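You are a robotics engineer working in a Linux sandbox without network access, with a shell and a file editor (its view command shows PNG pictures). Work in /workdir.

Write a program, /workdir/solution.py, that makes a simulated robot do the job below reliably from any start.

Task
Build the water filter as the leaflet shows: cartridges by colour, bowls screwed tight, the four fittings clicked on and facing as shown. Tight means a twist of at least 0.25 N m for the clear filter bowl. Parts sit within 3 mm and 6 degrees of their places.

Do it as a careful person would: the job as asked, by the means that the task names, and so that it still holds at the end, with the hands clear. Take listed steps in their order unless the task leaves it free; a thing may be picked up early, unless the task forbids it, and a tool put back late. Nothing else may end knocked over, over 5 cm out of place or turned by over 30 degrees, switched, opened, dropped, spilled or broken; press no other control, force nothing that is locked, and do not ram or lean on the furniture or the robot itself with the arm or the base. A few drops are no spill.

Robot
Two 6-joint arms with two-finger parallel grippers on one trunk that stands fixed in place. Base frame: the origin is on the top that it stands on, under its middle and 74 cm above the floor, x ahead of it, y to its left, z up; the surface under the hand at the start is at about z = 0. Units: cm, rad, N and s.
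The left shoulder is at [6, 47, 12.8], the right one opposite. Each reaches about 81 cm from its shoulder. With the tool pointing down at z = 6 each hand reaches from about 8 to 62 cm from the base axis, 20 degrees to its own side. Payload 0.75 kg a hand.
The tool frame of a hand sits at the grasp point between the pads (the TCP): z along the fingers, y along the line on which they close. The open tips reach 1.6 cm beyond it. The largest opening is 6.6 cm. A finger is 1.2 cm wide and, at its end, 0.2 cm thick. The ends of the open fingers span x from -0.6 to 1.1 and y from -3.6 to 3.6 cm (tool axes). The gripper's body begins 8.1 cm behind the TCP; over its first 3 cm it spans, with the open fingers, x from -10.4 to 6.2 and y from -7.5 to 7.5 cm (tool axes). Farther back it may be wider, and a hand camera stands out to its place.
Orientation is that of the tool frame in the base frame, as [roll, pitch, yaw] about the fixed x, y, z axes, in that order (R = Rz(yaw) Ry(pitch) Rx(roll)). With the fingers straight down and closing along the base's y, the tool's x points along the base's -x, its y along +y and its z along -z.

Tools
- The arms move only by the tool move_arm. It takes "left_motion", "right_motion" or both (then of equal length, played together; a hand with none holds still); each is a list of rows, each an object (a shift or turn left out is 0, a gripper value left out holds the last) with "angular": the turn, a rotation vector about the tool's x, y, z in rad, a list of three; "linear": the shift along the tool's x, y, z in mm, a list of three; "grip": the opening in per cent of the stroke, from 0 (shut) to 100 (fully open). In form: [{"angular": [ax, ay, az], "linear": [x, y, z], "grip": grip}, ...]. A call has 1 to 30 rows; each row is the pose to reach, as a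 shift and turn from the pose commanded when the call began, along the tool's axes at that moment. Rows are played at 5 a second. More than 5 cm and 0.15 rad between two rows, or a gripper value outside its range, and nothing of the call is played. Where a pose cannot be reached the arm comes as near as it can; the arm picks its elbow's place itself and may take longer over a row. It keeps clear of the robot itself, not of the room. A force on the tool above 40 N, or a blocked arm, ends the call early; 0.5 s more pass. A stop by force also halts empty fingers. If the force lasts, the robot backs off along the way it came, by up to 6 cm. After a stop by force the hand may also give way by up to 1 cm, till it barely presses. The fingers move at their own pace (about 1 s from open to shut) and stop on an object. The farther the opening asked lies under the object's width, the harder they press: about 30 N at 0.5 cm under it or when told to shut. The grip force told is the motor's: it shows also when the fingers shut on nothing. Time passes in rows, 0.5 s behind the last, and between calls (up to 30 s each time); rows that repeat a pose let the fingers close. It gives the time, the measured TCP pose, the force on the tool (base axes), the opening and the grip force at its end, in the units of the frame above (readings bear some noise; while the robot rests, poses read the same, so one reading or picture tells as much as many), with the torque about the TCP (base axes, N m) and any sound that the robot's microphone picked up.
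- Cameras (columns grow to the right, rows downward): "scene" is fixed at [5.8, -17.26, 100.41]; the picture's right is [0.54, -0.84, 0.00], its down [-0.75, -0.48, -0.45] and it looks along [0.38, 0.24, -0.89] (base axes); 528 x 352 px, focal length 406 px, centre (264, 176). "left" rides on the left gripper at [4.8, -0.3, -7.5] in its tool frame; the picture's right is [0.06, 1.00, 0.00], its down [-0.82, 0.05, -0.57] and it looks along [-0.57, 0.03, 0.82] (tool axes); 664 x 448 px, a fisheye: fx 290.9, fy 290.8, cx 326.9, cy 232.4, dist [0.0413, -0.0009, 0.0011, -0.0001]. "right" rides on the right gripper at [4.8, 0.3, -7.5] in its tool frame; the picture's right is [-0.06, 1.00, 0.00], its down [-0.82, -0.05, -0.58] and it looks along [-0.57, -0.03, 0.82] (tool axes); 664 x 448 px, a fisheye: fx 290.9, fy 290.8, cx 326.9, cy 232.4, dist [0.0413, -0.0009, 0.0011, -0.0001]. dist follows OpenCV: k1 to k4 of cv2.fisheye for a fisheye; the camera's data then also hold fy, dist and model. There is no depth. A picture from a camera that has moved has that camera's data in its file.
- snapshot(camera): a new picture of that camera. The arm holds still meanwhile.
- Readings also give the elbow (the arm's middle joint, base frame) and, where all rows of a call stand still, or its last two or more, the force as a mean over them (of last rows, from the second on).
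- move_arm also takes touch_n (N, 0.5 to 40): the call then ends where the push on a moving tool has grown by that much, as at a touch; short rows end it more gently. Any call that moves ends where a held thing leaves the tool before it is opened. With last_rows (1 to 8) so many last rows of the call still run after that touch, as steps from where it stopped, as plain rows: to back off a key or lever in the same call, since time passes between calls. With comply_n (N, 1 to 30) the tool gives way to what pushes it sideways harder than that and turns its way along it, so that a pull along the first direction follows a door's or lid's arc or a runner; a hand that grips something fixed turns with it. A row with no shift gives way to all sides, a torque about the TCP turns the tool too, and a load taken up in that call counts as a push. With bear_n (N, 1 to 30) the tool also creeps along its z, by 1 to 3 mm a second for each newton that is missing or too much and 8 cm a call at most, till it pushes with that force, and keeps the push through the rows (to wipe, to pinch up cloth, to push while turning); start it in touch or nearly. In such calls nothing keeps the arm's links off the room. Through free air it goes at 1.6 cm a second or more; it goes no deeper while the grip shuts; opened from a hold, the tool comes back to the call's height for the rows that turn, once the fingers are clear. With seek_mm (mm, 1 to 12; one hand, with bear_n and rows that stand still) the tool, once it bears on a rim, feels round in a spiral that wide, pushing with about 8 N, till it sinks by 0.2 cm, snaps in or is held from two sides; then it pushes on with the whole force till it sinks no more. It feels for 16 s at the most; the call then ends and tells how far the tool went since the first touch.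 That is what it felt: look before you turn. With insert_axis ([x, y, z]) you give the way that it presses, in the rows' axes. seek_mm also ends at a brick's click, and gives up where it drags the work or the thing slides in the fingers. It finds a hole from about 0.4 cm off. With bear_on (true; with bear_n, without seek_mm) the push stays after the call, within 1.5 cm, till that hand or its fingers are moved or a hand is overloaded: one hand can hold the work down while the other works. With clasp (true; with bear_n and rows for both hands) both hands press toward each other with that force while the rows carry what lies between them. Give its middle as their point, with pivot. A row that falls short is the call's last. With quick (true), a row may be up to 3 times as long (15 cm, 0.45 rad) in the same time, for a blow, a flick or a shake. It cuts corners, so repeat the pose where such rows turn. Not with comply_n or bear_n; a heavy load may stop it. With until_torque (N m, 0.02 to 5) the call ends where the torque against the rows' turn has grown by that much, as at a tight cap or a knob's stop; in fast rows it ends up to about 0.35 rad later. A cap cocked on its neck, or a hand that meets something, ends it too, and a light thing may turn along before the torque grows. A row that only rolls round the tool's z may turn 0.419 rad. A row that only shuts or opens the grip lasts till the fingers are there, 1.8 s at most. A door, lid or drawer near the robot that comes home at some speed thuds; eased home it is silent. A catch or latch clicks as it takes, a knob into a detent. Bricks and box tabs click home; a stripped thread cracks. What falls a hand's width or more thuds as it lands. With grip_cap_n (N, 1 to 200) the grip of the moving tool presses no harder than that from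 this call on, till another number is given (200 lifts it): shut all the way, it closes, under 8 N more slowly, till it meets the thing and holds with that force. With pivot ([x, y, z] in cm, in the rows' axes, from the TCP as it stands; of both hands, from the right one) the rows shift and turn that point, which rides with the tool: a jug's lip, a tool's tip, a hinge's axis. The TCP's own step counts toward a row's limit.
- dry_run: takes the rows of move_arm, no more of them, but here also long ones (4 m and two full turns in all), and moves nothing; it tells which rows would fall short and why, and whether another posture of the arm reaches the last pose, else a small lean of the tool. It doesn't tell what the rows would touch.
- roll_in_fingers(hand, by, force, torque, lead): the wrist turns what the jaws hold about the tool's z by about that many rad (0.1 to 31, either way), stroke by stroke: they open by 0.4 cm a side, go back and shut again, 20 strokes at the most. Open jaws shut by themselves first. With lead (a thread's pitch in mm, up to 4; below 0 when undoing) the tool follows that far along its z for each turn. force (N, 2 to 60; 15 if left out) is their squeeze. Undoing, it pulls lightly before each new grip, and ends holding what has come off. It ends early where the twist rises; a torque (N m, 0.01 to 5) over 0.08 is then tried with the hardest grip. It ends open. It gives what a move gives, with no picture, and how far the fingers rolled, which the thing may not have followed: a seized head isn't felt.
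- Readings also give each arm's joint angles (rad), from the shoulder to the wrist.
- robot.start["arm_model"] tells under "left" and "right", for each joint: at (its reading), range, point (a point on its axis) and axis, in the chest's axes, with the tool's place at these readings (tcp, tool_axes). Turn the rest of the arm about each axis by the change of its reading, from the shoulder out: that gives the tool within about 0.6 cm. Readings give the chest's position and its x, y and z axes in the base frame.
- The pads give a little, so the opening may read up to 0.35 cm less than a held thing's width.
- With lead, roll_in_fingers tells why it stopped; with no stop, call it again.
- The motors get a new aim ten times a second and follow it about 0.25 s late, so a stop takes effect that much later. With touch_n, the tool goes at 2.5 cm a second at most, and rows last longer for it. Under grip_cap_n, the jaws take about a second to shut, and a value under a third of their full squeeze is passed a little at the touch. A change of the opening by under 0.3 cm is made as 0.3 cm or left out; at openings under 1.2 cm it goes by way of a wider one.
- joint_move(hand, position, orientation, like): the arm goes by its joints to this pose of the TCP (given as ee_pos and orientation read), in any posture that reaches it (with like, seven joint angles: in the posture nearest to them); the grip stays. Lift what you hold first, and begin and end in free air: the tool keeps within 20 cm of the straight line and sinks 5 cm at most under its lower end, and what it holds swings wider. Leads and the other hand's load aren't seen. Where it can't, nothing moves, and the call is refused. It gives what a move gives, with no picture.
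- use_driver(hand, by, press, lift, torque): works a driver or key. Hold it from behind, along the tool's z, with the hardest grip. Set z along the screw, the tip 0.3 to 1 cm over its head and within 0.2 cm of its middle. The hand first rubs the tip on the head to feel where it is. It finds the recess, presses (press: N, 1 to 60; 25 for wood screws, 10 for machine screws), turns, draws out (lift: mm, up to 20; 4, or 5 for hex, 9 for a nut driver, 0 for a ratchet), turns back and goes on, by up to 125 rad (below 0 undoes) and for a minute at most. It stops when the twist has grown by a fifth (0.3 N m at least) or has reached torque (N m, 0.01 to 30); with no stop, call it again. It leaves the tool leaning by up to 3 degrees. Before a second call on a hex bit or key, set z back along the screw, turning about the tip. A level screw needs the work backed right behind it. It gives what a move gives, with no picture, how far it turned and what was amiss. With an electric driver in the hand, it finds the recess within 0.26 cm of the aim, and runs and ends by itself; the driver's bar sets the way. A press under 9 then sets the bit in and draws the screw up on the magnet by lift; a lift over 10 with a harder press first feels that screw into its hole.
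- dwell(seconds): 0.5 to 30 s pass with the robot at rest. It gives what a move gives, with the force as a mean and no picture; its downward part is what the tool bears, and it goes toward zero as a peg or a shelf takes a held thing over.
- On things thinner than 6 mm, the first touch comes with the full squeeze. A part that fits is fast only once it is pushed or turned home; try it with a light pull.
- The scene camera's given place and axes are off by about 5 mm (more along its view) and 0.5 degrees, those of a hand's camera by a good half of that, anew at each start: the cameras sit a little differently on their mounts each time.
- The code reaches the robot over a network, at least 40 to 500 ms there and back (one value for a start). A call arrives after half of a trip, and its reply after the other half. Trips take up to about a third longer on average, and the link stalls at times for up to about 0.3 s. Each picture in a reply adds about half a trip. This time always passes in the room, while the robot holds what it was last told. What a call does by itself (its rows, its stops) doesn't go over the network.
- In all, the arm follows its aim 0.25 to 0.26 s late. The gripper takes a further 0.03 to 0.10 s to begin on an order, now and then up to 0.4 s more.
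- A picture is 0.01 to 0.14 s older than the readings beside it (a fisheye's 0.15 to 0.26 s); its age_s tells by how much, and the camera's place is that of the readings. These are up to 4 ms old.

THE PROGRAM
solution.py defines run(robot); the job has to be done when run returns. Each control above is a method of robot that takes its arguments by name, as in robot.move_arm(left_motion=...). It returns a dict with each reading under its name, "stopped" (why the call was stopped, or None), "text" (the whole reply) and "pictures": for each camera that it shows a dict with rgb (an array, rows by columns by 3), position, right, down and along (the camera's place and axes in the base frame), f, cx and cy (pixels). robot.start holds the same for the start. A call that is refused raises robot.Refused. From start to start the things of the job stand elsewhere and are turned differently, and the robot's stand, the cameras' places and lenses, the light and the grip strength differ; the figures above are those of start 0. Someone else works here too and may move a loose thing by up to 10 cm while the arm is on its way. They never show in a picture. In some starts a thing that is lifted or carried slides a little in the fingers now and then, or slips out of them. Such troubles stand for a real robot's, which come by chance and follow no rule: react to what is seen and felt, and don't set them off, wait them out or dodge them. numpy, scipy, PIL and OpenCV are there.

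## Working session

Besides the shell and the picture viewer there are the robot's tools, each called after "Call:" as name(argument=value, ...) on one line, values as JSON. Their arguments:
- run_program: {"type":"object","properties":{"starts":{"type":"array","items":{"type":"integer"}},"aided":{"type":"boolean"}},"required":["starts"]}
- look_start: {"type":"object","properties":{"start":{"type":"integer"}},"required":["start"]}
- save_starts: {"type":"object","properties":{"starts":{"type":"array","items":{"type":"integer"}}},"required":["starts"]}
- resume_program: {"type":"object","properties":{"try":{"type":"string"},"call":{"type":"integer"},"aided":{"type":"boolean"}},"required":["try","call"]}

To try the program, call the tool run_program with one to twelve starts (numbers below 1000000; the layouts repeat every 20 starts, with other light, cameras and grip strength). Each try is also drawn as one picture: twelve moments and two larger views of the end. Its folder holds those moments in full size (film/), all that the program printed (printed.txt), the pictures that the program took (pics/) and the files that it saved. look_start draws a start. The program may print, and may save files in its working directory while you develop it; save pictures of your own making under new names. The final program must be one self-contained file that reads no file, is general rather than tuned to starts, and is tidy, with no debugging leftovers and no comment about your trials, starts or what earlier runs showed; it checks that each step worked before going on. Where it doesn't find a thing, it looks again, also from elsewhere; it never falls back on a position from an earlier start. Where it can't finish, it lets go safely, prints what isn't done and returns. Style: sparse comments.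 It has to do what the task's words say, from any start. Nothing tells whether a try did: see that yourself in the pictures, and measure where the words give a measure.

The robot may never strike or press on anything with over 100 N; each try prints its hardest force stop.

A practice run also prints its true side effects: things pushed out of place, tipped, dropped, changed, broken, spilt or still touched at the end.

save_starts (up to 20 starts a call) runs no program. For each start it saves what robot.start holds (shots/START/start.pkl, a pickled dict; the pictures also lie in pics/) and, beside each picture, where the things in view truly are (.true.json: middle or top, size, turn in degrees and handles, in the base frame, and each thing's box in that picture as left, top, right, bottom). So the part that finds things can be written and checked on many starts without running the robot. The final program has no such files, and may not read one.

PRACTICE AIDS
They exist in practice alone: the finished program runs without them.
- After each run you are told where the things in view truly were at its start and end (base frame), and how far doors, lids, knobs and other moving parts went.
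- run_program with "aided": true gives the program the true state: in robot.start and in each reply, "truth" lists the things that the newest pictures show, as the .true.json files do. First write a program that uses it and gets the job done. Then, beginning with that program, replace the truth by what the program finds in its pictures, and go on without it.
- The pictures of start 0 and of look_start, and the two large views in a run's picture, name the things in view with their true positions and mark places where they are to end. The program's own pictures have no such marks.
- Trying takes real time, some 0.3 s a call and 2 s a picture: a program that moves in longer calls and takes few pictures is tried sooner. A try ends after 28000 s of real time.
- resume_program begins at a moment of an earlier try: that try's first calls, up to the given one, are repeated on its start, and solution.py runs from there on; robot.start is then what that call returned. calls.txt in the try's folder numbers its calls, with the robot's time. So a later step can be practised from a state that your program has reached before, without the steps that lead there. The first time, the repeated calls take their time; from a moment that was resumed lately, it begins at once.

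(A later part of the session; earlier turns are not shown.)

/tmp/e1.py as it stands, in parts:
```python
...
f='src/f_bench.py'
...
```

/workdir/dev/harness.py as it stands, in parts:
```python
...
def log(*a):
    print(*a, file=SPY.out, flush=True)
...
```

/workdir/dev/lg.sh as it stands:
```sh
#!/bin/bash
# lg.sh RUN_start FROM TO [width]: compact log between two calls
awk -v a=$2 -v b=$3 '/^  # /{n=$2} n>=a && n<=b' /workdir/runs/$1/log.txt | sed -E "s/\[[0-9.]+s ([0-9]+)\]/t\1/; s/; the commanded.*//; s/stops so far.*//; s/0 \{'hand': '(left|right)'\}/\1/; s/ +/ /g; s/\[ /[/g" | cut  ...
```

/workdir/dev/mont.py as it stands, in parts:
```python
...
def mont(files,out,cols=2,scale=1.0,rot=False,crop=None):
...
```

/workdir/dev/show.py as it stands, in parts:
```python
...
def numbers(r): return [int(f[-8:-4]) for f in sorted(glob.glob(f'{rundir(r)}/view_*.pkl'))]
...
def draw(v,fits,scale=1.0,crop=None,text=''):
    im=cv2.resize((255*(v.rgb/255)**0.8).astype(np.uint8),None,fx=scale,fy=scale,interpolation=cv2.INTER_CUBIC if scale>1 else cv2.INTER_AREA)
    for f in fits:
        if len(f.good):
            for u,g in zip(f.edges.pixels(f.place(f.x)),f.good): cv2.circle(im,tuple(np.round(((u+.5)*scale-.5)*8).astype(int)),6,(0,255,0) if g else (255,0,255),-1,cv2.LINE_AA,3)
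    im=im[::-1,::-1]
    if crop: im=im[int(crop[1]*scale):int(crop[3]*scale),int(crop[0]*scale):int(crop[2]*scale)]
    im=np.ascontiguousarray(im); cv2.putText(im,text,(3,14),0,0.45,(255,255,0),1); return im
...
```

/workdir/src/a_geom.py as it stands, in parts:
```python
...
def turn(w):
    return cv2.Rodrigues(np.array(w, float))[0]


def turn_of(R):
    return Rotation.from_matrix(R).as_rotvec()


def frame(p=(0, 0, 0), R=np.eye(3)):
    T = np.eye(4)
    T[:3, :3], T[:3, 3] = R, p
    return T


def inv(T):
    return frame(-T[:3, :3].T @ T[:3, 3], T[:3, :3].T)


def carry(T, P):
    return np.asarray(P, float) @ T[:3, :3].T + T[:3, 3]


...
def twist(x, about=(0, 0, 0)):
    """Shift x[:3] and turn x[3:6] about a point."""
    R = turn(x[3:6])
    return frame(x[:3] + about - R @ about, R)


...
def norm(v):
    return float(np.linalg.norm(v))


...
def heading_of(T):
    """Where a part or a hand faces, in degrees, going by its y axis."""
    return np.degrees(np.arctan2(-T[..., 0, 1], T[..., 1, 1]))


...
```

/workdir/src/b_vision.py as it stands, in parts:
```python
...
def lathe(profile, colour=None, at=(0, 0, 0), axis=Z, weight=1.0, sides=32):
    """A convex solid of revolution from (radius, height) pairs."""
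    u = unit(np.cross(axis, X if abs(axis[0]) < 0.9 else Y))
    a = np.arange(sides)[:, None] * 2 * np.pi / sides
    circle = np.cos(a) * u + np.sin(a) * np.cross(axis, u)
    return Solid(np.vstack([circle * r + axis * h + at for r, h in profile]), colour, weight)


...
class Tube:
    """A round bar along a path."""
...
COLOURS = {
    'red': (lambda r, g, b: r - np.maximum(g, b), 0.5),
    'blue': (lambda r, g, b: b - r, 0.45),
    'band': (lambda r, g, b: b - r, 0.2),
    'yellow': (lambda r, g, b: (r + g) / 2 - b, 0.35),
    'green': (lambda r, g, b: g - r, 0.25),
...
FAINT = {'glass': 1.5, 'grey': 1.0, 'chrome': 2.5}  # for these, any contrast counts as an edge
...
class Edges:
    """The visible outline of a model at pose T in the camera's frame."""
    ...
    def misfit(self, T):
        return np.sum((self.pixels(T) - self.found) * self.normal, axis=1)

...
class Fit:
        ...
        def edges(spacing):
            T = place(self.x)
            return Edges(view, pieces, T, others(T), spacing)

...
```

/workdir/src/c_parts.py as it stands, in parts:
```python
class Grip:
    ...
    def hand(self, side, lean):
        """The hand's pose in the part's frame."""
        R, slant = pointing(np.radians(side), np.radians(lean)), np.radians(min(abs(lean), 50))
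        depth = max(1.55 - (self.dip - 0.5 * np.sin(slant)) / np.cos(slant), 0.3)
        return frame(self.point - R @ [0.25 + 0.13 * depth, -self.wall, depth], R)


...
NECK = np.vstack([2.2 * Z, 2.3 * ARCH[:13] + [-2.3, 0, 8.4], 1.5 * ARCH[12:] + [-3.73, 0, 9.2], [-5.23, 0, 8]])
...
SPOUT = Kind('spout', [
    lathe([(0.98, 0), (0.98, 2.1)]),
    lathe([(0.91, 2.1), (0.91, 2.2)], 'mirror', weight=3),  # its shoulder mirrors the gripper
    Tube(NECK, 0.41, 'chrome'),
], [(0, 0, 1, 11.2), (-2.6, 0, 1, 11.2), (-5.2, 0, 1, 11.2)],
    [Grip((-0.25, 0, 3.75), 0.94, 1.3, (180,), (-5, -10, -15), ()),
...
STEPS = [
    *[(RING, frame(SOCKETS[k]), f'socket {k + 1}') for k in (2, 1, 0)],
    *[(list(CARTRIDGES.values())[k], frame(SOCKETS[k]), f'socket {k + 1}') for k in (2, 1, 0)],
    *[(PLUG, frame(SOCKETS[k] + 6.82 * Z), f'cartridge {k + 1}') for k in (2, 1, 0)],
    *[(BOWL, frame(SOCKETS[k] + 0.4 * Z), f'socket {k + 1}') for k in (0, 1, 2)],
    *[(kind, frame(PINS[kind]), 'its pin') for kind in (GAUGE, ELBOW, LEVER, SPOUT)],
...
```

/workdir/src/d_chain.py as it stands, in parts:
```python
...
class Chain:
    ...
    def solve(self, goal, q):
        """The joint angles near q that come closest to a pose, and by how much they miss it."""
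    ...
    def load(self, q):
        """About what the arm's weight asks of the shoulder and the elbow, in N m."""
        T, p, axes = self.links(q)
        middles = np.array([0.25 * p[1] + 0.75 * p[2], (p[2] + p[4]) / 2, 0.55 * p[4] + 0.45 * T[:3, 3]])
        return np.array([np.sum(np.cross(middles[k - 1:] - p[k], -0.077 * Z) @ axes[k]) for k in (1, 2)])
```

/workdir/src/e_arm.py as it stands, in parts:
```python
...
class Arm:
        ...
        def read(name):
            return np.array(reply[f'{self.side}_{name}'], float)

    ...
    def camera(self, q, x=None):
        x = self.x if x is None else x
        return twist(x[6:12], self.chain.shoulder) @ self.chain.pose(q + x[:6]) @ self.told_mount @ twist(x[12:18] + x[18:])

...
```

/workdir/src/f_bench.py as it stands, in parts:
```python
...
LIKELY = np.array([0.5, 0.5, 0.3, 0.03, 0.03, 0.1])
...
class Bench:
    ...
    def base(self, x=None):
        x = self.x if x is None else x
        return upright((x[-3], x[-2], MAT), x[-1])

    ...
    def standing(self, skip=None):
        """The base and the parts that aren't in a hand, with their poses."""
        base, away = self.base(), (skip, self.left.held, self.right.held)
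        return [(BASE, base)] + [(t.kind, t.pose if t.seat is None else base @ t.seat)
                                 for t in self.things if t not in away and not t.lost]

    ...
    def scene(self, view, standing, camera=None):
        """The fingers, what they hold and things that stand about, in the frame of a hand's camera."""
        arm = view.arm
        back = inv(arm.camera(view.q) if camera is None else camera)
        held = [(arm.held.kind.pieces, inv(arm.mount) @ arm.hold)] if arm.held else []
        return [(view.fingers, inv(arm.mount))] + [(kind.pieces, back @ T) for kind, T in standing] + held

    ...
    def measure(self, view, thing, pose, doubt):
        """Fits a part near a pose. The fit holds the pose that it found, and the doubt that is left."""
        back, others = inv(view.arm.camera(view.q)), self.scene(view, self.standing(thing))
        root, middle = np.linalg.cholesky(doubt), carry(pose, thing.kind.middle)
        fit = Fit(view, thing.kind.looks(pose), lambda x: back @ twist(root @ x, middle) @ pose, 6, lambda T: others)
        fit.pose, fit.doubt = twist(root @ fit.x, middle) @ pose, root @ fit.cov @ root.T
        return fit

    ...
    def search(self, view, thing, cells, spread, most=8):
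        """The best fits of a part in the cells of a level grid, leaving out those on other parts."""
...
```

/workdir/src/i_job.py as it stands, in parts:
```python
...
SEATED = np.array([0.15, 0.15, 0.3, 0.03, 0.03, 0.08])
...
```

```bash
cd /workdir && dev/lg.sh 035_start11 160 222 190 | grep -v "fit [0-9]* base" | head -150
```

```text
 # 160 t440 move_arm 11 [29.91, -23.58, 20.22] F [1.7, 3.2, -0.8] T [-0.16, 0.08, -0.02] o 0.87 32.8 
 # 161 t444 move_arm 17 [34.53, -13.43, 10.43] F [1.8, 2.5, -0.2] T [0.02, 0.09, -0.02] o 0.87 32.6 
161 travel (right [34.07 -14.16 10.22]t175h-178) -> None
 # 162 t444 snapshot right 45
 fit 162 spout 0.96 78 |x|=0.6 [0.56 0.14 0. -0.02 0.01 0. ]
 held [34.93 -14.15 6.23]t0h1 hold [0.46 0.01 4.06] lean 4.8 truth None
162 offset (right [-4.41 -11.6 2.6 ]t0h0) -> [0.2 -0.01 2.63]
 # 163 t446 joint_move right [34.28, -13.39, 9.63] F [1.7, 2.2, 4.1] T [-0.27, 0.18, -0.02] o 0.87 33.2 
 # 164 t448 joint_move right [34.26, -13.36, 9.58] F [-2.1, -2.9, -3.1] T [0.24, -0.24, 0.02] o 0.87 32.7 
164 settle ([33.94 -14.16 9.41]t175h-178 0.05 [0.46 0.01 4.06]) -> True
 # 165 t448 snapshot right 46
 fit 165 spout 1.00 81 |x|=0.1 [0.03 -0.13 0.02 0.01 -0.01 -0.01]
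 held [34.68 -14.06 5.37]t0h1 hold [0.47 0. 4.06] lean 4.8 truth None
165 offset (right [-4.41 -11.6 2.6 ]t0h0) -> [-0.05 0.08 1.77]
 # 166 t450 joint_move right [34.3, -13.44, 9.63] F [5.4, 6.7, -3.3] T [0.26, -0.15, 0.03] o 0.87 33.4 
 # 167 t451 joint_move right [34.28, -13.44, 9.64] F [-1.8, -1.9, -3.9] T [0.24, -0.24, 0.05] o 0.87 33.5 
167 settle ([33.93 -14.16 9.41]t175h-178 0.05 [0.47 0. 4.06]) -> True
167 align (right [-4.41 -11.6 2.6 ]t0h0 1.80 0.05) -> None
 # 168 t453 move_arm 7 [34.26, -13.39, 8.47] F [-0.4, -1.0, -1.8] T [0.17, -0.18, 0.01] o 0.87 33.5 
168 offset (right [-4.41 -11.6 2.6 ]t0h0) -> [0.01 0.02 0.65]
 # 169 t453 snapshot right 47
 fit 169 spout 0.96 78 |x|=0.1 [0.01 -0.09 0.07 0.01 -0.01 -0. ]
 held [34.71 -14.12 4.26]t0h1 hold [0.47 -0. 4.07] lean 4.8 truth None
169 offset (right [-4.41 -11.6 2.6 ]t0h0) -> [-0.03 0.02 0.66]
 # 170 t458 move_arm 13 [34.45, -13.35, 8.33] F [0.5, -0.1, 4.8] T [0.13, -0.06, 0.01] o 0.87 33.5 
170 press ([33.93 -14.17 7.61]t175h-178 3) -> True
 # 171 t458 snapshot right 48
 fit 171 spout 0.96 75 |x|=0.5 [-0.37 0.34 0.21 -0.04 -0.02 0.02]
 held [34.86 -14.09 4.08]t1h1 hold [0.38 0.01 4.08] lean 4.8 truth None
171 offset (right [-4.41 -11.6 2.6 ]t0h0) -> [0.12 0.05 0.48]
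171 offset (right [-4.41 -11.6 2.6 ]t0h0) -> [0.12 0.05 0.48]
171 insert (right [-4.41 -11.6 2.6 ]t0h0) -> None
 # 172 t460 move_arm 3 {'grip_cap_n': 200} [34.43, -13.35, 8.33] F [1.1, 0.4, 0.5] T [-0.03, -0.05, 0.05] o 2.48 0.0 
172 release (right) -> spout[34.86 -14.09 4.08]t1h1
 # 173 t465 move_arm 19 [34.6, -13.44, 18.12] F [2.8, 3.4, 0.5] T [0.04, 0.08, -0.01] o 2.48 0.1 
 # 174 t465 snapshot right 49
 fit 174 spout 0.59 83 |x|=1.3 [-0.88 -0.42 0.73 -0.03 0.56 0.02]
174 REVIEW spout [-0.24 -0.06 0.19] tilt 1.0 yaw 0.1 truth None base [38.91 -2.45 1.19] [('water filter base', [39.4, -2.5, 3.3], -88.0, 0)]
174 advance (spout[34.51 -14.2 3.79]t1h1 [-4.41 -11.6 2.6 ]t0h-0) -> False
 # 175 t468 move_arm 4 [34.53, -13.51, 17.64] F [-3.0, -4.1, -4.4] T [0.25, -0.23, -0.01] o 2.77 0.0 
175 travel (right [34.16 -14.15 17.62]t175h-179) -> None
 # 176 t468 snapshot right 50
176 settle ([34.16 -14.15 17.62]t175h-179 0.15 [0.45 0. 1.51]) -> True
 # 177 t474 move_arm 18 [34.47, -13.35, 8.6] F [-0.7, -1.5, -0.4] T [0.04, -0.1, 0.0] o 2.77 0.0 
 # 178 t474 snapshot right 51
 # 179 t476 joint_move right [34.5, -13.4, 8.16] F [1.3, 1.4, 3.9] T [-0.23, 0.14, -0.04] o 2.77 0.0 
 # 180 t477 joint_move right [34.49, -13.4, 8.11] F [-0.2, -1.0, -1.7] T [0.15, -0.18, 0.04] o 2.77 0.2 
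180 settle ([34.17 -14.16 7.9 ]t175h-179 0.06 [0.45 0. 1.51]) -> True
180 touch (spout[34.51 -14.2 3.79]t1h1 [-4.41 -11.6 4.99] 2.70 0.00) -> (right fn)
 # 181 t479 move_arm 3 {'grip_cap_n': 200} [34.55, -13.44, 8.14] F [0.6, -0.2, -2.1] T [0.18, -0.04, 0.02] o 1.36 0.1 
 # 182 t481 move_arm 3 {'grip_cap_n': 3} [34.54, -13.43, 8.16] F [0.0, -1.0, 0.3] T [0.18, -0.23, 0.06] o 0.9 17.4 
 # 183 t483 move_arm 4 [34.54, -13.43, 8.14] F [0.4, 0.9, 0.1] T [-0.02, -0.1, 0.05] o 0.9 16.8 
 # 184 t486 move_arm 13 [34.56, -13.39, 7.6] F [-0.3, -1.1, 0.7] T [0.18, -0.17, 0.03] o 0.9 17.2 
184 press ([34.17 -14.16 7.37]t175h-179 14) -> True
 # 185 t490 move_arm 13 [34.56, -13.4, 7.6] F [-0.2, -0.2, 0.6] T [0.09, -0.14, 0.03] o 0.9 17.1 
185 press ([34.17 -14.16 7.37]t175h-179 22) -> True
 # 186 t494 move_arm 13 [34.56, -13.41, 7.6] F [2.9, 3.8, 0.2] T [0.03, -0.09, 0.06] o 0.9 17.4 
186 press ([34.17 -14.16 7.37]t175h-179 30) -> True
 # 187 t495 move_arm 3 {'grip_cap_n': 200} [34.53, -13.4, 7.63] F [1.8, 3.3, -0.4] T [0.06, -0.13, 0.01] o 2.7 0.1 
 # 188 t500 move_arm 19 [34.72, -13.49, 17.93] F [4.2, 5.7, 2.7] T [-0.23, 0.16, -0.03] o 2.7 0.0 
 # 189 t500 snapshot right 52
 fit 189 spout 0.58 87 |x|=1.5 [-1.04 0.25 0.58 -0.29 0.7 -0.38]
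189 REVIEW spout [-0.28 -0.07 0.13] tilt 1.3 yaw -1.8 truth None base [38.91 -2.45 1.2 ] [('water filter base', [39.4, -2.5, 3.3], -88.0, 0)]
189 push_home (spout[34.46 -14.22 3.73]t1h-1 [-4.41 -11.6 2.6 ]t0h-0) -> None
189 advance (spout[34.46 -14.22 3.73]t1h-1 [-4.41 -11.6 2.6 ]t0h-0) -> False
 # 190 t503 move_arm 4 [34.48, -13.46, 17.76] F [3.2, 5.4, 1.6] T [-0.3, 0.13, -0.05] o 2.7 0.0 
190 travel (right [34.17 -14.14 17.57]t175h179) -> None
 # 191 t503 snapshot right 53
191 settle ([34.17 -14.14 17.57]t175h179 0.15 [0.45 0. 1.51]) -> True
 # 192 t509 move_arm 18 [34.45, -13.35, 8.5] F [2.0, 2.4, -1.0] T [0.06, -0.1, 0.01] o 2.7 0.0 
 # 193 t509 snapshot right 54
 # 194 t511 joint_move right [34.56, -13.43, 8.03] F [0.3, 0.8, 4.7] T [-0.23, 0.26, 0.01] o 2.7 0.1 
 # 195 t512 joint_move right [34.56, -13.42, 8.14] F [-3.4, -5.2, -3.5] T [0.2, -0.25, 0.06] o 2.7 0.0 
 # 196 t514 joint_move right [34.57, -13.39, 8.19] F [0.6, 1.7, -0.8] T [-0.1, -0.01, -0.01] o 2.7 0.0 
196 settle ([34.17 -14.14 7.85]t175h179 0.06 [0.45 0. 1.51]) -> True
196 touch (spout[34.46 -14.22 3.73]t1h-1 [-4.41 -11.6 4.93] 2.70 -0.03) -> (right fn)
 # 197 t515 move_arm 3 {'grip_cap_n': 200} [34.53, -13.36, 8.2] F [-0.7, 1.0, -0.9] T [0.01, -0.09, 0.02] o 1.4 0.1 
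 # 198 t518 move_arm 3 {'grip_cap_n': 3} [34.61, -13.37, 8.2] F [0.6, 0.1, -1.0] T [-0.03, -0.09, 0.0] o 0.9 16.7 
 # 199 t519 move_arm 4 [34.6, -13.41, 8.2] F [2.0, 1.3, 0.2] T [-0.09, -0.01, 0.03] o 0.9 16.2 
 # 200 t523 move_arm 13 [34.5, -13.4, 7.62] F [-0.5, 0.3, 0.4] T [0.07, -0.07, 0.02] o 0.9 16.6 
200 press ([34.17 -14.16 7.37]t175h-179 14) -> True
 # 201 t527 move_arm 13 [34.5, -13.4, 7.6] F [0.6, 0.3, 1.3] T [0.01, -0.03, -0.03] o 0.9 16.2 
201 press ([34.17 -14.16 7.37]t175h-179 22) -> True
 # 202 t530 move_arm 13 [34.51, -13.4, 7.59] F [0.7, 0.3, 1.4] T [-0.01, -0.07, 0.01] o 0.9 16.9 
202 press ([34.17 -14.16 7.37]t175h-179 30) -> True
 # 203 t532 move_arm 3 {'grip_cap_n': 200} [34.49, -13.37, 7.62] F [0.1, 0.5, -0.7] T [-0.04, -0.07, 0.04] o 2.7 0.0 
 # 204 t537 move_arm 19 [34.6, -13.45, 17.8] F [-1.9, -0.7, -1.7] T [-0.01, -0.1, 0.02] o 2.7 0.1 
 # 205 t537 snapshot right 55
 fit 205 spout 0.69 94 |x|=1.6 [-0.79 -0.91 0.82 0.25 0.52 0.16]
205 REVIEW spout [-0.22 -0.07 0.22] tilt 1.0 yaw 0.7 truth None base [38.91 -2.46 1.19] [('water filter base', [39.4, -2.5, 3.3], -88.0, 0)]
205 push_home (spout[34.53 -14.22 3.82]t1h2 [-4.41 -11.6 2.6 ]t0h-0) -> None
205 advance (spout[34.53 -14.22 3.82]t1h2 [-4.41 -11.6 2.6 ]t0h-0) -> False
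 # 206 t540 move_arm 4 [34.61, -13.45, 17.83] F [3.1, 3.7, 0.4] T [-0.01, 0.06, -0.03] o 2.7 0.0 
206 travel (right [34.17 -14.16 17.64]t175h-178) -> None
 # 207 t540 snapshot right 56
207 settle ([34.16 -14.16 17.64]t175h-178 0.15 [0.45 0. 1.51]) -> True
 # 208 t545 move_arm 18 [34.46, -13.4, 8.55] F [1.1, -0.6, -2.1] T [0.18, -0.07, 0.04] o 2.7 0.0 
 # 209 t545 snapshot right 57
 # 210 t547 joint_move right [34.44, -13.38, 8.13] F [1.1, 0.9, 4.1] T [-0.29, 0.19, -0.03] o 2.7 0.1 
 # 211 t548 joint_move right [34.41, -13.38, 8.08] F [-0.2, -0.7, -2.6] T [0.13, -0.16, 0.04] o 2.7 0.1 
211 settle ([34.16 -14.17 7.92]t175h-178 0.06 [0.45 0. 1.51]) -> True
211 touch (spout[34.53 -14.22 3.82]t1h2 [-4.41 -11.6 5. ] 2.70 0.01) -> (right fn)
 # 212 t550 move_arm 3 {'grip_cap_n': 200} [34.4, -13.35, 8.11] F [-0.4, -0.6, -1.5] T [0.2, -0.19, 0.04] o 1.4 0.0 
 # 213 t552 move_arm 3 {'grip_cap_n': 3} [34.47, -13.4, 8.13] F [1.6, 0.6, -0.3] T [0.01, -0.1, 0.02] o 0.9 15.6 
 # 214 t554 move_arm 4 [34.47, -13.41, 8.12] F [-0.1, 0.8, -0.5] T [-0.01, -0.09, 0.02] o 0.9 16.0 
 # 215 t558 move_arm 13 [34.47, -13.4, 7.57] F [0.0, 0.5, 1.0] T [0.07, -0.13, 0.04] o 0.9 15.3 
215 press ([34.16 -14.16 7.37]t175h-179 14) -> True
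 # 216 t562 move_arm 13 [34.48, -13.4, 7.56] F [-0.8, -0.2, 0.1] T [0.04, -0.08, -0.02] o 0.9 15.5 
216 press ([34.16 -14.16 7.37]t175h-179 22) -> True
 # 217 t566 move_arm 13 [34.58, -13.42, 7.52] F [3.9, 3.9, 0.6] T [-0.2, 0.02, 0.0] o 0.9 15.9 heard: snap
217 press ([34.16 -14.16 7.37]t175h-179 30) -> True
 # 218 t567 move_arm 3 {'grip_cap_n': 200} [34.55, -13.41, 7.54] F [3.0, 2.7, -1.0] T [0.08, -0.13, 0.03] o 2.7 0.1 
 # 219 t572 move_arm 20 [34.61, -13.51, 17.86] F [-0.9, -1.0, -2.3] T [-0.02, -0.01, 0.04] o 2.7 0.0 
 # 220 t572 snapshot right 58
 fit 220 spout 0.65 90 |x|=0.7 [0.12 -0.47 0.42 0.04 0.13 0.02]
220 REVIEW spout [-0. -0.06 0.12] tilt 0.2 yaw 0.1 truth None base [38.91 -2.45 1.2 ] [('water filter base', [39.4, -2.5, 3.3], -89.0, 0)]
220 push_home (spout[34.74 -14.21 3.72]t0h1 [-4.41 -11.6 2.6 ]t0h-0) -> None
220 advance (spout[34.74 -14.21 3.72]t0h1 [-4.41 -11.6 2.6 ]t0h-0) -> False
220 advance (spout[34.74 -14.21 3.72]t0h1 [-4.41 -11.6 2.6 ]t0h-0) -> True
CHECKPOINT end 220 clock 572.4
220 free_hands () -> None
 # 221 t575 move_arm 4 [34.58, -13.52, 18.67] F [2.6, 1.5, -0.6] T [-0.04, 0.02, 0.02] o 2.7 0.0 
 # 222 t582 move_arm 30 [26.02, -34.45, 25.05] F [5.7, 4.2, 4.1] T [0.1, -0.31, 0.02] o 2.7 0.1 
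```

```bash
cd /workdir && dev/lg.sh 035_start7 147 175 330 | grep -E "inspect|sightings|IDENT"; dev/lg.sh 035_start6 151 170 330 | grep -E "inspect|sightings|IDENT";  dev/lg.sh 035_start4 56 70 330 | grep -E "inspect|sightings|IDENT"; python3 dev/show.py 035_start7 150 153 156 159 162 165 -s 0.75 -c 3 -p
```

```text
152 inspect ([23.88 -25.01 10.69] None) -> view
154 inspect ([30.79 -12.55 2.28] view) -> view
 sightings [(1.08, np.float64(0.46), 41, '[24.91 -25.05 1.12]t6h-1'), (1.04, np.float64(0.51), 33, '[28.64 -6.93 1.86]t86h-173'), (1.04, np.float64(0.44), 39, '[18.57 -43.22 1.98]t87h-146')]
 IDENT None
156 inspect ([23.88 -25.01 10.69] view) -> view
158 inspect ([31.5 -12.83 2.35] view) -> view
 sightings [(1.08, np.float64(0.49), 43, '[23.59 -14.39 1.08]t6h2'), (1.04, np.float64(0.65), 34, '[29.67 -7.1 2.03]t87h-157'), (1.04, np.float64(0.57), 41, '[29.56 -17.83 2.02]t87h85')]
 IDENT None
160 inspect ([18. -24. 1.] None) -> view
162 inspect ([23.77 -25.07 6.41] view) -> view
 sightings [(1.08, np.float64(0.63), 26, '[29.76 -15.06 3.21]t1h1'), (1.08, np.float64(0.65), 54, '[26.63 -25.03 1.11]t6h0')]
 IDENT None
164 inspect ([29. -36. 1.] None) -> view
166 inspect ([40.75 -31.74 2.27] view) -> view
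 sightings [(1.04, np.float64(0.43), 22, '[44.39 -26.95 2.57]t93h-51')]
 IDENT None
168 inspect ([18. -36. 1.] None) -> view
170 inspect ([20.07 -24.01 2.3 ] view) -> view
 sightings [(1.08, np.float64(0.4), 27, '[10.75 -37.55 1.1 ]t6h1'), (1.04, np.float64(0.45), 33, '[17.58 -29.49 1.97]t87h178')]
 IDENT None
172 inspect ([29. -12. 1.] None) -> view
174 inspect ([21.11 -13.14 6.42] view) -> view
 sightings [(1.08, np.float64(0.57), 37, '[23.97 -13.03 1.11]t6h1')]
 IDENT None
156 inspect ([28.16 -21.46 9.02] None) -> view
158 inspect ([28.25 -21.4 6.44] view) -> view
 sightings [(1.08, np.float64(0.57), 44, '[30.24 -21.57 3.51]t5h-3'), (1.08, np.float64(0.59), 42, '[31.1 -21.5 1.14]t6h-2'), (1.04, np.float64(0.54), 42, '[33.62 -3.61 2.24]t88h162')]
 IDENT None
160 inspect ([28.16 -21.46 9.02] view) -> view
162 inspect ([39.56 -16.93 2.34] view) -> view
 sightings [(1.08, np.float64(0.44), 41, '[28.54 -10.74 1.04]t6h1'), (1.04, np.float64(0.64), 46, '[34.19 -14.29 1.73]t84h85'), (1.04, np.float64(0.53), 31, '[34.92 -3.79 2.32]t86h135')]
 IDENT None
164 inspect ([29. -12. 1.] None) -> view
166 inspect ([27.43 -20.39 8.3 ] view) -> view
 sightings [(1.08, np.float64(0.59), 91, '[30.49 -20.93 3.14]t9h-3'), (1.08, np.float64(0.46), 66, '[30.94 -21.69 1.09]t6h-6'), (1.04, np.float64(0.57), 30, '[34.11 -15.01 1.94]t87h174'), (1.04, np.float64(0.42), 32, '[30.42 -20.26 2.33]t89h160')]
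 IDENT None
168 inspect ([18. -24. 1.] None) -> view
170 inspect ([28.24 -21.43 6.47] view) -> view
 sightings [(1.08, np.float64(0.56), 42, '[29.5 -21.56 3.23]t4h1'), (1.08, np.float64(0.71), 48, '[31.11 -21.46 1.17]t6h-1'), (1.04, np.float64(0.65), 64, '[21.74 -27.58 2.09]t88h174'), (1.04, np.float64(0.59), 52, '[22.01 -16.99 1.86]t85h177')]
 IDENT (np.float64(0.68), 49, '[30.94 -21.55 1.39]t6h-0')
60 inspect ([26.48 -0.53 8.15] None) -> view
62 inspect ([32.52 -2.15 2.47] view) -> view
 sightings [(1.04, np.float64(0.67), 32, '[33.02 0.44 1.95]t79h-124')]
 IDENT None
64 inspect ([26.48 -0.53 8.15] view) -> view
66 inspect ([32.85 0.99 2.36] view) -> view
 sightings [(1.08, np.float64(0.55), 36, '[27.81 0.02 1.05]t0h-1'), (1.04, np.float64(0.67), 32, '[33.21 3.61 1.87]t79h-121'), (1.04, np.float64(0.62), 36, '[27.52 0.09 1.08]t4h178')]
 IDENT None
68 inspect ([18. 0. 1.] None) -> view
70 inspect ([26.88 -0.57 3.8 ] view) -> view
 sightings [(1.04, np.float64(0.58), 29, '[27.01 -0.6 1.11]t3h-99')]
 IDENT (np.float64(0.93), 81, '[26.58 -0.72 1.56]t19h-1')
```

View /workdir/v/a.png

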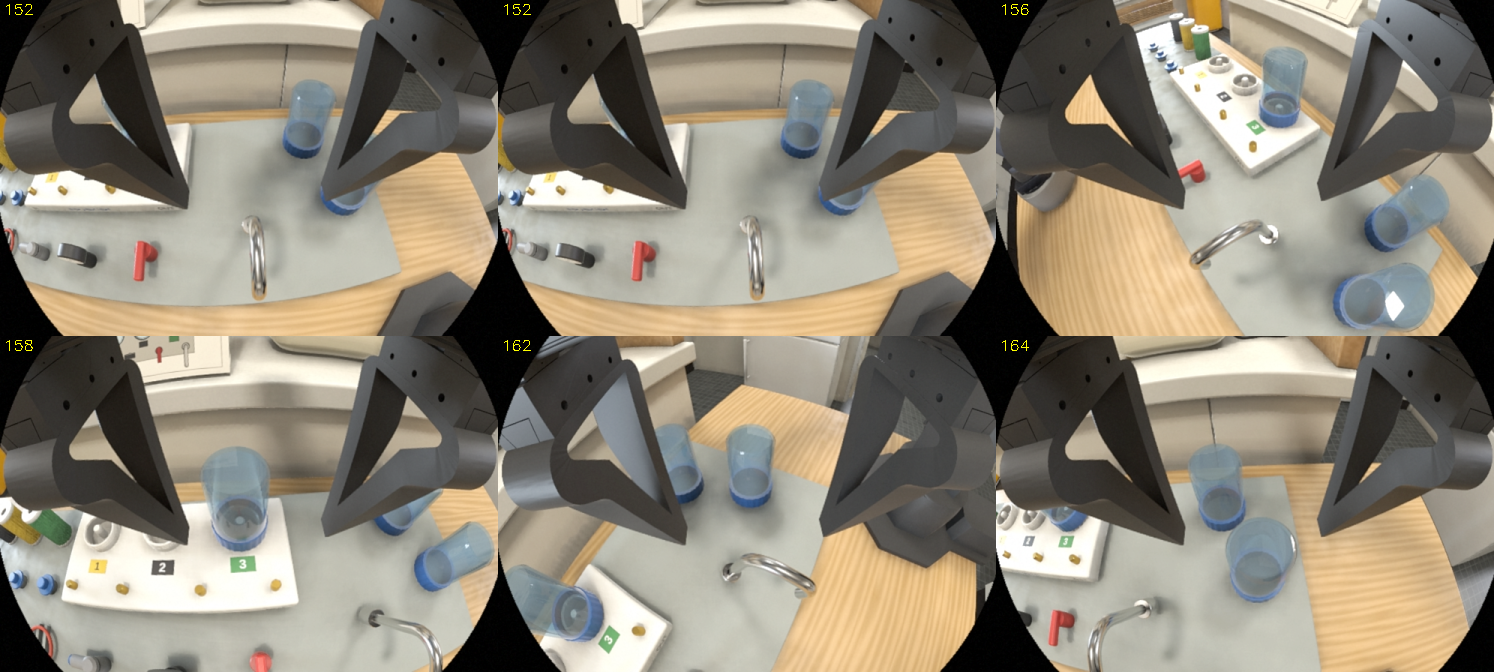

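```bash
cd /workdir && cat > /tmp/sp2.py <<'EOF'
import sys; __name__='k'; exec(open('/workdir/dev/fallen.py').read())
M={'std':SPOUT.pieces,'side':SPOUT.sidelong,'t41':[SPOUT.pieces[0],Tube(NECK,0.41,'chrome')],'t45':[SPOUT.pieces[0],Tube(NECK,0.45,'chrome')],'t36':[SPOUT.pieces[0],Tube(NECK,0.36,'chrome')]}
ims=[]
for r,first,ns in (('035_start7',134,(152,156,158,160,162,164,170,172,174)),('035_start6',138,(156,158,160,162,164,166,168,170))):
    N=numbers(r); j0,_=load(r,max(n for n in N if n<first+8)); T=next(t for t in j0.things if t.kind is SPOUT).pose
    j0,_=load(r,max(n for n in N if n<first)); T=next(t for t in j0.things if t.kind is SPOUT).pose
    for n in ns:
        job,v=load(r,n); th=next(t for t in job.things if t.kind is SPOUT); out=[]
        for k,P in M.items():
            SPOUT.pieces=P; f=job.measure(v,th,T,np.diag((0.6*LIKELY)**2)); out.append(f'{k} {f.share:.2f}/{f.count:3.0f} {(f.pose-T)[:3,3]}')
            if k=='std' and len(f.good):
                u=v.size-f.edges.uv.mean(0); w=80; x,y=np.clip(u-w,0,v.size-2*w).astype(int); ims.append(draw(v,[f],1.6,(x,y,x+2*w,y+2*w),f'{n}')[:254,:254])
        print(n,' | '.join(out))
mont(ims,'/workdir/v/a.png',cols=6)
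EOF
python3 /tmp/sp2.py
```

```text
152 std 0.47/ 36 [ 0.18 -0.22  0.02] | side 0.61/ 41 [-0.03  0.08  0.02] | t41 0.41/ 24 [ 0.04  0.12 -0.01] | t45 0.42/ 24 [ 0.02  0.09 -0.02] | t36 0.51/ 32 [-0.03  0.18  0.03]
156 std 0.24/ 31 [-0.01 -0.37 -0.  ] | side 0.41/ 36 [-0.34 -0.06  0.02] | t41 0.48/ 32 [-0.14 -0.32 -0.01] | t45 0.43/ 26 [-0.05 -0.29  0.04] | t36 0.39/ 27 [-0.02 -0.34  0.02]
158 std 0.36/ 40 [-0.45 -0.21  0.05] | side 0.38/ 34 [-0.63  0.63 -0.05] | t41 0.46/ 32 [-0.64  0.54 -0.05] | t45 0.38/ 26 [-0.62  0.54 -0.08] | t36 0.43/ 30 [-0.67  0.6  -0.07]
160 std 0.65/ 54 [-0.04  0.02 -0.01] | side 0.63/ 38 [ 0.13 -0.05  0.02] | t41 0.59/ 32 [-0.18 -0.06 -0.05] | t45 0.55/ 28 [-0.16 -0.11 -0.05] | t36 0.47/ 26 [-0.    0.01 -0.  ]
162 std 0.50/ 63 [-0.31 -0.02 -0.04] | side 0.48/ 45 [-0.31  0.11 -0.01] | t41 0.49/ 33 [0.06 0.32 0.02] | t45 0.45/ 30 [ 0.07  0.25 -0.02] | t36 0.53/ 41 [0.08 0.42 0.04]
164 std 0.34/ 49 [-0.15 -1.02  0.03] | side 0.35/ 35 [-0.6  -0.28 -0.04] | t41 0.51/ 38 [-0.72 -0.3  -0.04] | t45 0.46/ 34 [-0.7  -0.3  -0.03] | t36 0.45/ 35 [-0.76 -0.32 -0.04]
170 std 0.57/ 70 [-0.12 -0.19 -0.02] | side 0.48/ 47 [-0.23  0.29 -0.02] | t41 0.47/ 35 [ 0.04  0.25 -0.02] | t45 0.51/ 36 [-0.05  0.36 -0.05] | t36 0.51/ 38 [-0.59 -0.06 -0.04]
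172 std 0.43/ 65 [-0.38 -0.32  0.05] | side 0.39/ 47 [-0.83  0.61 -0.13] | t41 0.48/ 48 [-0.77  0.5  -0.04] | t45 0.47/ 46 [-0.76  0.45 -0.12] | t36 0.46/ 46 [-0.79  0.55 -0.13]
174 std 0.37/ 50 [-0.22 -0.53 -0.1 ] | side 0.46/ 54 [-0.8   0.15 -0.13] | t41 0.50/ 48 [-0.77  0.21 -0.15] | t45 0.51/ 48 [-0.72  0.21 -0.15] | t36 0.53/ 51 [-0.78  0.08 -0.11]
156 std 0.49/ 39 [0.06 0.03 0.02] | side 0.62/ 45 [ 0.01 -0.02  0.01] | t41 0.52/ 31 [0.   0.1  0.02] | t45 0.49/ 26 [-0.05  0.06 -0.02] | t36 0.52/ 34 [ 0.01 -0.13  0.01]
158 std 0.41/ 48 [-0.75 -0.02  0.02] | side 0.42/ 37 [-0.24 -0.05  0.02] | t41 0.70/ 46 [-0.79  0.01 -0.02] | t45 0.67/ 41 [-0.72  0.03 -0.03] | t36 0.47/ 34 [ 0.1  -0.31  0.03]
160 std 0.37/ 47 [ 0.19 -0.37  0.06] | side 0.46/ 40 [ 0.03  0.45 -0.03] | t41 0.69/ 45 [-0.83 -0.03 -0.04] | t45 0.74/ 45 [-0.81 -0.06  0.01] | t36 0.40/ 29 [ 0.07 -0.3   0.03]
162 std 0.92/ 36 [-0.33 -0.06  0.02] | side 0.55/ 11 [-0.14  0.03  0.  ] | t41 0.00/  0 [0. 0. 0.] | t45 0.00/  0 [0. 0. 0.] | t36 0.00/  0 [0. 0. 0.]
164 std 0.51/ 74 [-0.09 -0.23 -0.04] | side 0.35/ 41 [-0.62  0.17 -0.02] | t41 0.54/ 52 [-0.74  0.21 -0.03] | t45 0.65/ 60 [-0.73  0.31 -0.01] | t36 0.44/ 44 [-0.71  0.05 -0.09]
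166 std 0.48/ 52 [0.36 0.31 0.04] | side 0.51/ 36 [0.16 0.38 0.06] | t41 0.58/ 34 [-0.8   0.16 -0.04] | t45 0.64/ 35 [-0.76  0.05 -0.05] | t36 0.38/ 25 [-0.15 -0.14  0.  ]
168 std 0.74/ 49 [0.13 0.15 0.04] | side 0.58/ 32 [-0.01  0.05  0.  ] | t41 0.73/ 33 [-0.13  0.12 -0.04] | t45 0.64/ 29 [-0.06  0.17 -0.02] | t36 0.52/ 27 [-0.07  0.05 -0.01]
170 std 0.55/ 69 [-0.16 -0.07 -0.02] | side 0.54/ 50 [-0.08  0.16 -0.  ] | t41 0.45/ 32 [ 0.08  0.16 -0.  ] | t45 0.48/ 31 [-0.    0.01  0.01] | t36 0.54/ 42 [-0.71  0.02 -0.03]
```

View /workdir/v/a.png

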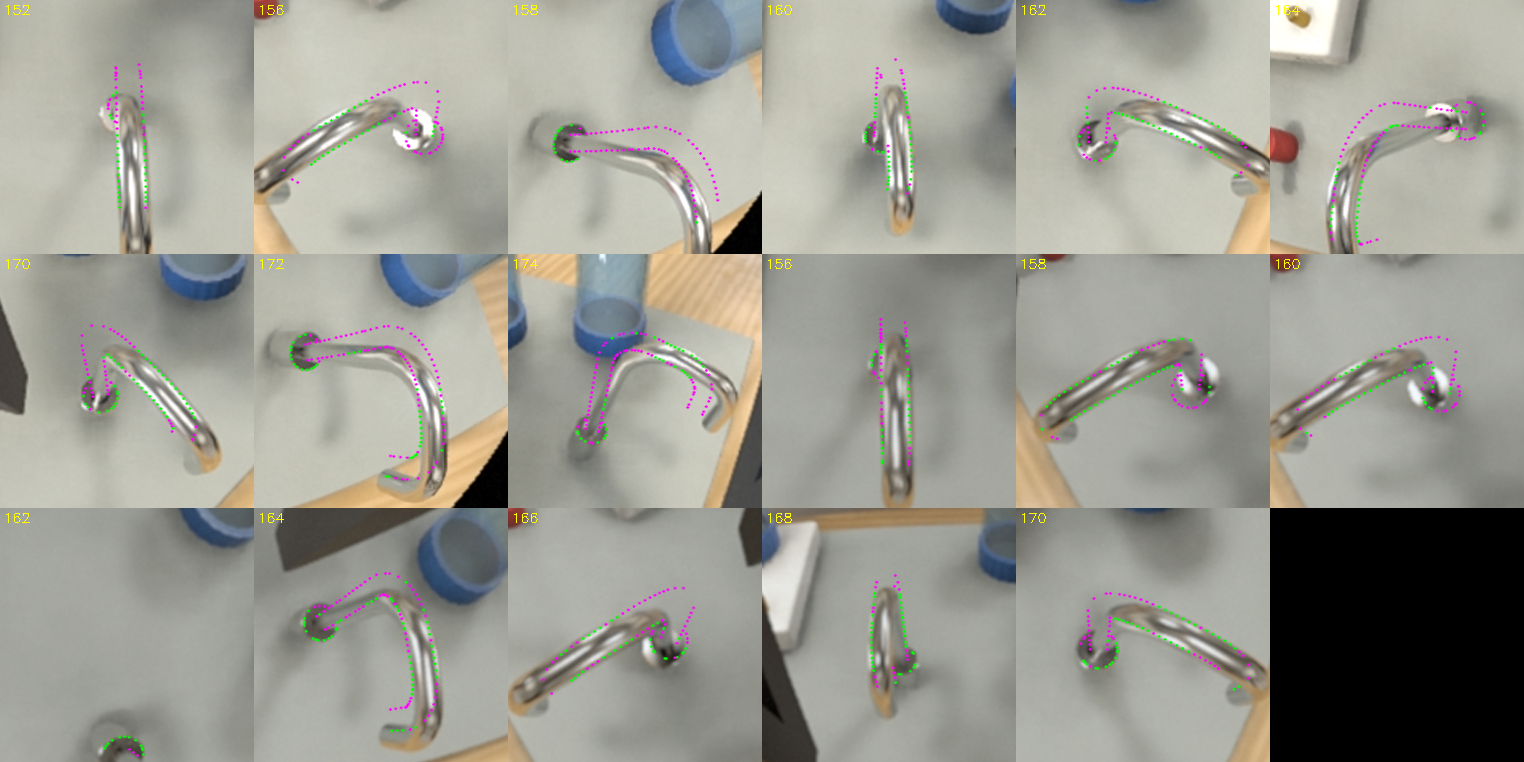

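```bash
cd /workdir && cat > /tmp/sp3.py <<'EOF'
import sys; __name__='k'; exec(open('/workdir/dev/fallen.py').read())
COLOURS['shine']=(lambda r,g,b: 0*g,None); FAINT['shine']=1.5
P=[SPOUT.pieces[0],lathe([(0.91, 2.1), (0.91, 2.2)], 'shine', weight=1),Tube(NECK,float(sys.argv[1]),'chrome')]; SPOUT.pieces=P
ims=[]
def joint(items,T,show=False):
    sp=np.r_[0.5,0.5,0.3,0.1,0.1,0.1]
    for reach in (10,8,6,4,3,3,2):
        H=np.diag(1/sp**2)*0.1; g=np.zeros(6); E=[]
        for job,v,th in items:
            back=inv(v.arm.camera(v.q)); e=Edges(v,P,back@T,job.scene(v,job.standing(th)))
            if len(e.P)<30: continue
            e.search(reach); r=e.misfit(back@T); J=np.array([e.misfit(back@twist(1e-3*d,T[:3,3])@T)-r for d in np.eye(6)])/1e-3
            w=e.sure*e.weight/(1+(r/max(reach/2,1))**2)**2; H+=(J*w)@J.T; g+=J@(w*r); E.append((v,e,back,np.mean((abs(r)<1.5)&(e.sure>0.3))))
        T=twist(-np.linalg.solve(H,g),T[:3,3])@T
    return T,E
for r,first,lo,hi in (('035_start7',134,152,240),('035_start6',138,156,171),('035_start7',134,0,43),('035_start6',138,0,43),('035_start11',147,0,43)):
    N=numbers(r); j0,_=load(r,max(n for n in N if n<first)); T0=next(t for t in j0.things if t.kind is SPOUT).pose
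    items=[]
    for n in N:
        if lo<=n<hi:
            job,v=load(r,n)
            if lo==0: job.x[:]=j0.x; job.x[18:24]=0; job.x[42:48]=0; job.things=j0.things; v.arm.mount=getattr(j0,v.arm.side).mount
            items.append((job,v,next(t for t in job.things if t.kind is SPOUT)))
    T,E=joint(items,T0@frame(R=turn((0,-0.06,0))))
    print(r,lo,len(E),'was',(inv(j0.base())@T0)[:3,3],'now',(inv(j0.base())@T)[:3,3],turn_of((inv(j0.base())@T)[:3,:3])*57.3,np.round([e[3] for e in E],2))
    for v,e,back,s in sorted(E,key=lambda e:-len(e[1].P))[:6]:
        f=type('F',(),{})(); f.edges=e; f.place=lambda x:back@T; f.x=0; f.good=(abs(e.misfit(back@T))<1.5)&(e.sure>0.3)
        u=v.size-e.uv.mean(0); w=85; x,y=np.clip(u-w,0,v.size-2*w).astype(int); ims.append(draw(v,[f],1.5,(x,y,x+2*w,y+2*w),f'{r[4:]} {v.n}')[:254,:254])
    while len(ims)%6: ims.append(np.zeros_like(ims[0]))
mont(ims[:24],'/workdir/v/a.png',cols=6)
EOF
python3 /tmp/sp3.py 0.41
```

```text
035_start7 152 13 was [ -8.95 -21.57   0.02] now [ -8.9  -21.61   0.31] [  0.5  -13.97  -3.04] [0.56 0.61 0.27 0.71 0.47 0.42 0.69 0.39 0.67 0.36 0.63 0.62 0.48]
035_start6 156 7 was [ -9.07 -21.6    0.01] now [ -8.99 -21.51   0.46] [  1.35 -12.9   -2.49] [0.65 0.74 0.74 0.68 0.78 0.84 0.79]
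035_start7 0 7 was [ -8.95 -21.57   0.02] now [ -8.91 -21.66  -0.12] [ 0.25 -5.57 -0.31] [0.86 0.83 0.74 0.84 0.78 0.64 0.67]
035_start6 0 6 was [ -9.07 -21.6    0.01] now [ -9.03 -21.64  -0.07] [ 0.83 -5.43 -1.19] [0.62 0.63 0.66 0.74 0.63 0.81]
035_start11 0 7 was [ -8.98 -21.56   0.13] now [ -8.94 -21.69  -0.16] [ 0.12 -5.46  0.46] [0.82 0.74 0.69 0.88 0.78 0.65 0.75]
```

View /workdir/v/a.png

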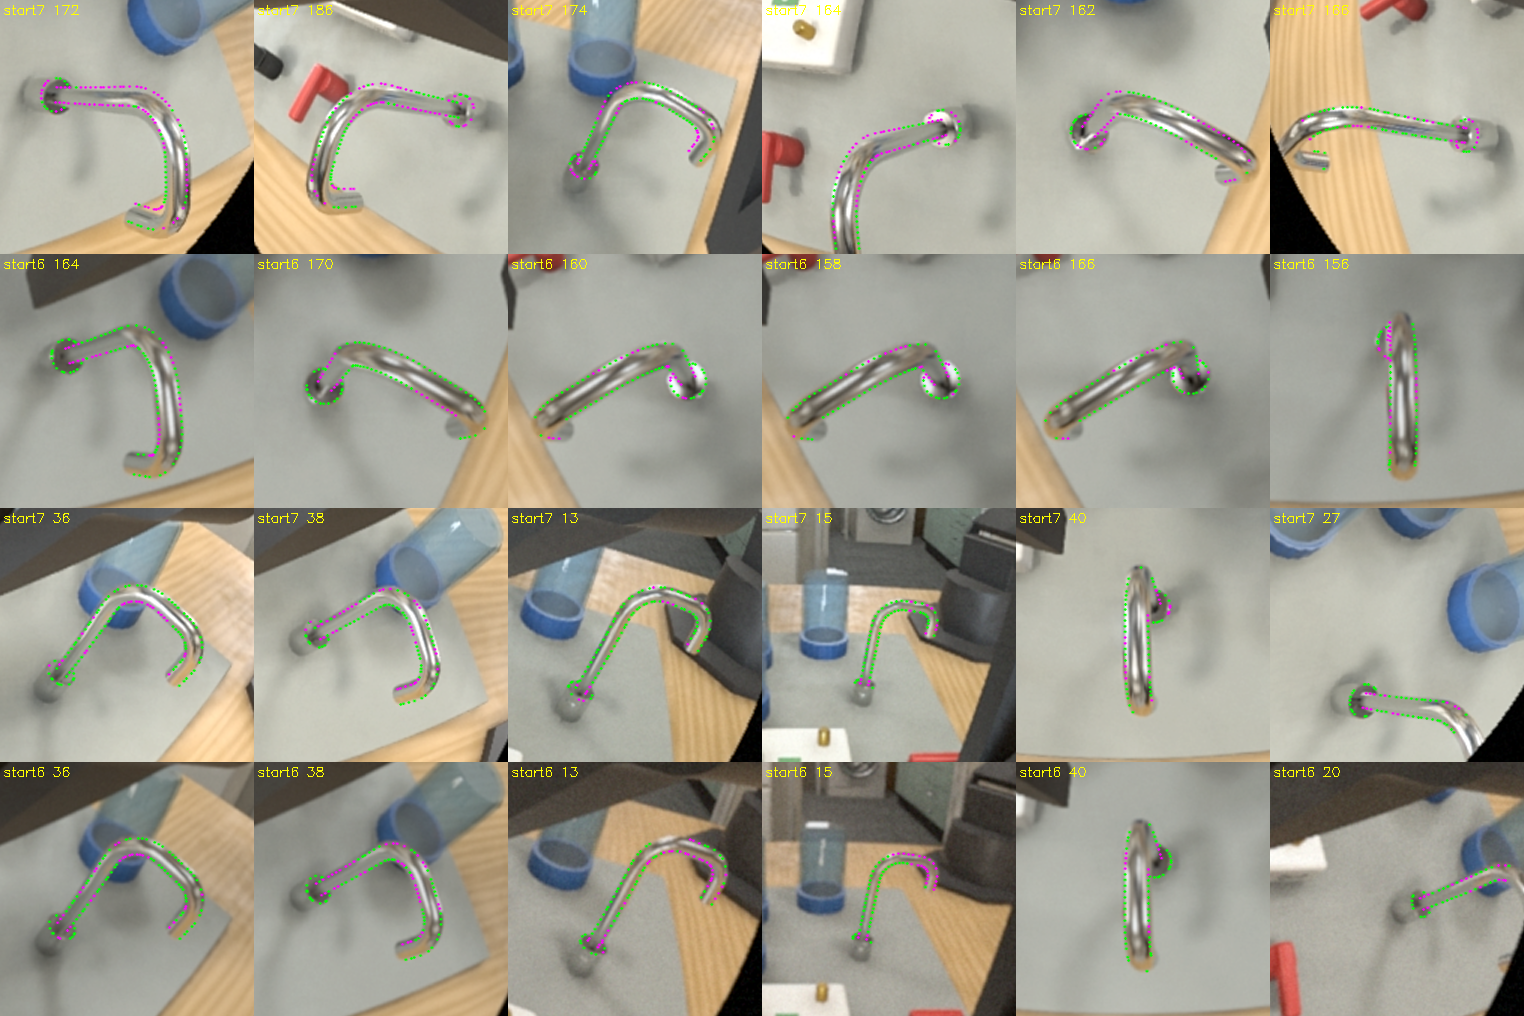

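```bash
cd /workdir && cat > /tmp/sp4.py <<'EOF'
import sys,re; __name__='k'; exec(open('/workdir/dev/fallen.py').read())
COLOURS['shine']=(lambda r,g,b: -g,None); FAINT['shine']=1.0
COLOURS['shine0']=(lambda r,g,b: 0*g,None); FAINT['shine0']=1.5
def mod(c,w,r=0.41): return [SPOUT.pieces[0],lathe([(0.91, 2.1), (0.91, 2.2)], c, weight=w),Tube(NECK,r,'chrome')]
M={'std':SPOUT.pieces,'sh3':mod('shine',3),'sh2':mod('shine',2),'s0':mod('shine0',2)}
def work(r):
    rows=[]; L=open(f'/workdir/runs/{r}/log.txt').read(); N=numbers(r)
    ns=sorted({int(m) for m in re.findall(r'fit (\d+) spout',L)})
    for n in ns:
        if n<44 or n not in N: continue
        job,v=load(r,n)
        if v.arm.held: continue
        th=next(t for t in job.things if t.kind is SPOUT)
        if th.lost: continue
        seat=job.base()@STEPS[15][1]; on=norm((th.pose-seat)[:2,3])<1.5; T=seat if on else th.pose
        D=np.diag(SEATED**2) if on else th.doubt+np.diag(np.r_[.5,.5,0.08,0.004,0.004,0.01]**2); out=[]
        for k,P in M.items():
            SPOUT.pieces=P; f=job.measure(v,th,T,D); o=inv(job.base())@f.pose; out.append([f.share,f.count,*(carry(o,2.2*Z)),heading_of(o)])
        rows.append((('seat' if on else 'high' if v.arm.hand(v.q)[2,3]>10 else 'low'),out))
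    return rows
__name__=work.__module__='__main__'
R=sum(Pool(2).map(work,[f'034_start{k}' for k in range(8)]+[f'031_start{k}' for k in (8,10,12,13,14,15,16,17,18,19)]+['035_start11'],1),[])
for tag in ('high','low','seat'):
    A=np.array([o for t,o in R if t==tag]); print(tag,len(A))
    for i,k in enumerate(M): print('  ',k,'mean',A[:,i].mean(0),'sd',A[:,i].std(0),'min',A[:,i,0].min().round(2))
EOF
python3 /tmp/sp4.py; grep -E "grip_cap_n': 3" runs/035_start6/log.txt runs/034_start*/log.txt | sed -E 's/.*runs\///; s/\[[0-9.]+s.*\] o/ o/' | cut -c1-100
```

```text
high 20
   std mean [  0.61  88.1   -9.37 -21.59   2.3   -2.75] sd [0.06 7.29 0.19 0.07 0.05 1.34] min 0.51
   sh3 mean [  0.74 107.7   -9.26 -21.56   2.33  -2.59] sd [ 0.07 11.31  0.15  0.08  0.05  1.44] min 0.59
   sh2 mean [  0.73  89.5   -9.28 -21.57   2.32  -2.63] sd [ 0.07 10.17  0.15  0.09  0.05  1.5 ] min 0.61
   s0 mean [  0.71  88.05  -9.3  -21.59   2.32  -2.94] sd [ 0.11 16.82  0.26  0.12  0.05  2.03] min 0.39
low 20
   std mean [  0.73 152.55  -9.19 -21.56   2.47  -2.51] sd [0.04 9.76 0.07 0.04 0.05 0.77] min 0.64
   sh3 mean [  0.74 153.1   -9.18 -21.56   2.47  -2.51] sd [ 0.04 10.42  0.07  0.04  0.05  0.77] min 0.63
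   sh2 mean [  0.68 113.75  -9.19 -21.56   2.46  -2.54] sd [0.05 9.28 0.07 0.04 0.04 0.76] min 0.56
   s0 mean [  0.6  101.2   -9.13 -21.56   2.43  -2.45] sd [ 0.13 21.47  0.28  0.05  0.07  0.87] min 0.32
seat 37
   std mean [  0.68 119.76  -4.45 -11.63   5.09  -1.22] sd [ 0.1  35.2   0.17  0.05  0.2   1.97] min 0.54
   sh3 mean [  0.73 127.05  -4.44 -11.61   5.1   -1.44] sd [ 0.08 31.35  0.16  0.03  0.18  2.03] min 0.6
   sh2 mean [  0.72 101.54  -4.44 -11.61   5.09  -1.15] sd [ 0.08 21.23  0.16  0.03  0.19  1.73] min 0.59
   s0 mean [  0.73 102.62  -4.44 -11.61   5.08  -1.49] sd [ 0.08 20.1   0.15  0.03  0.16  1.96] min 0.57
035_start6/log.txt:  # 208  o 0.91 12.7  
```

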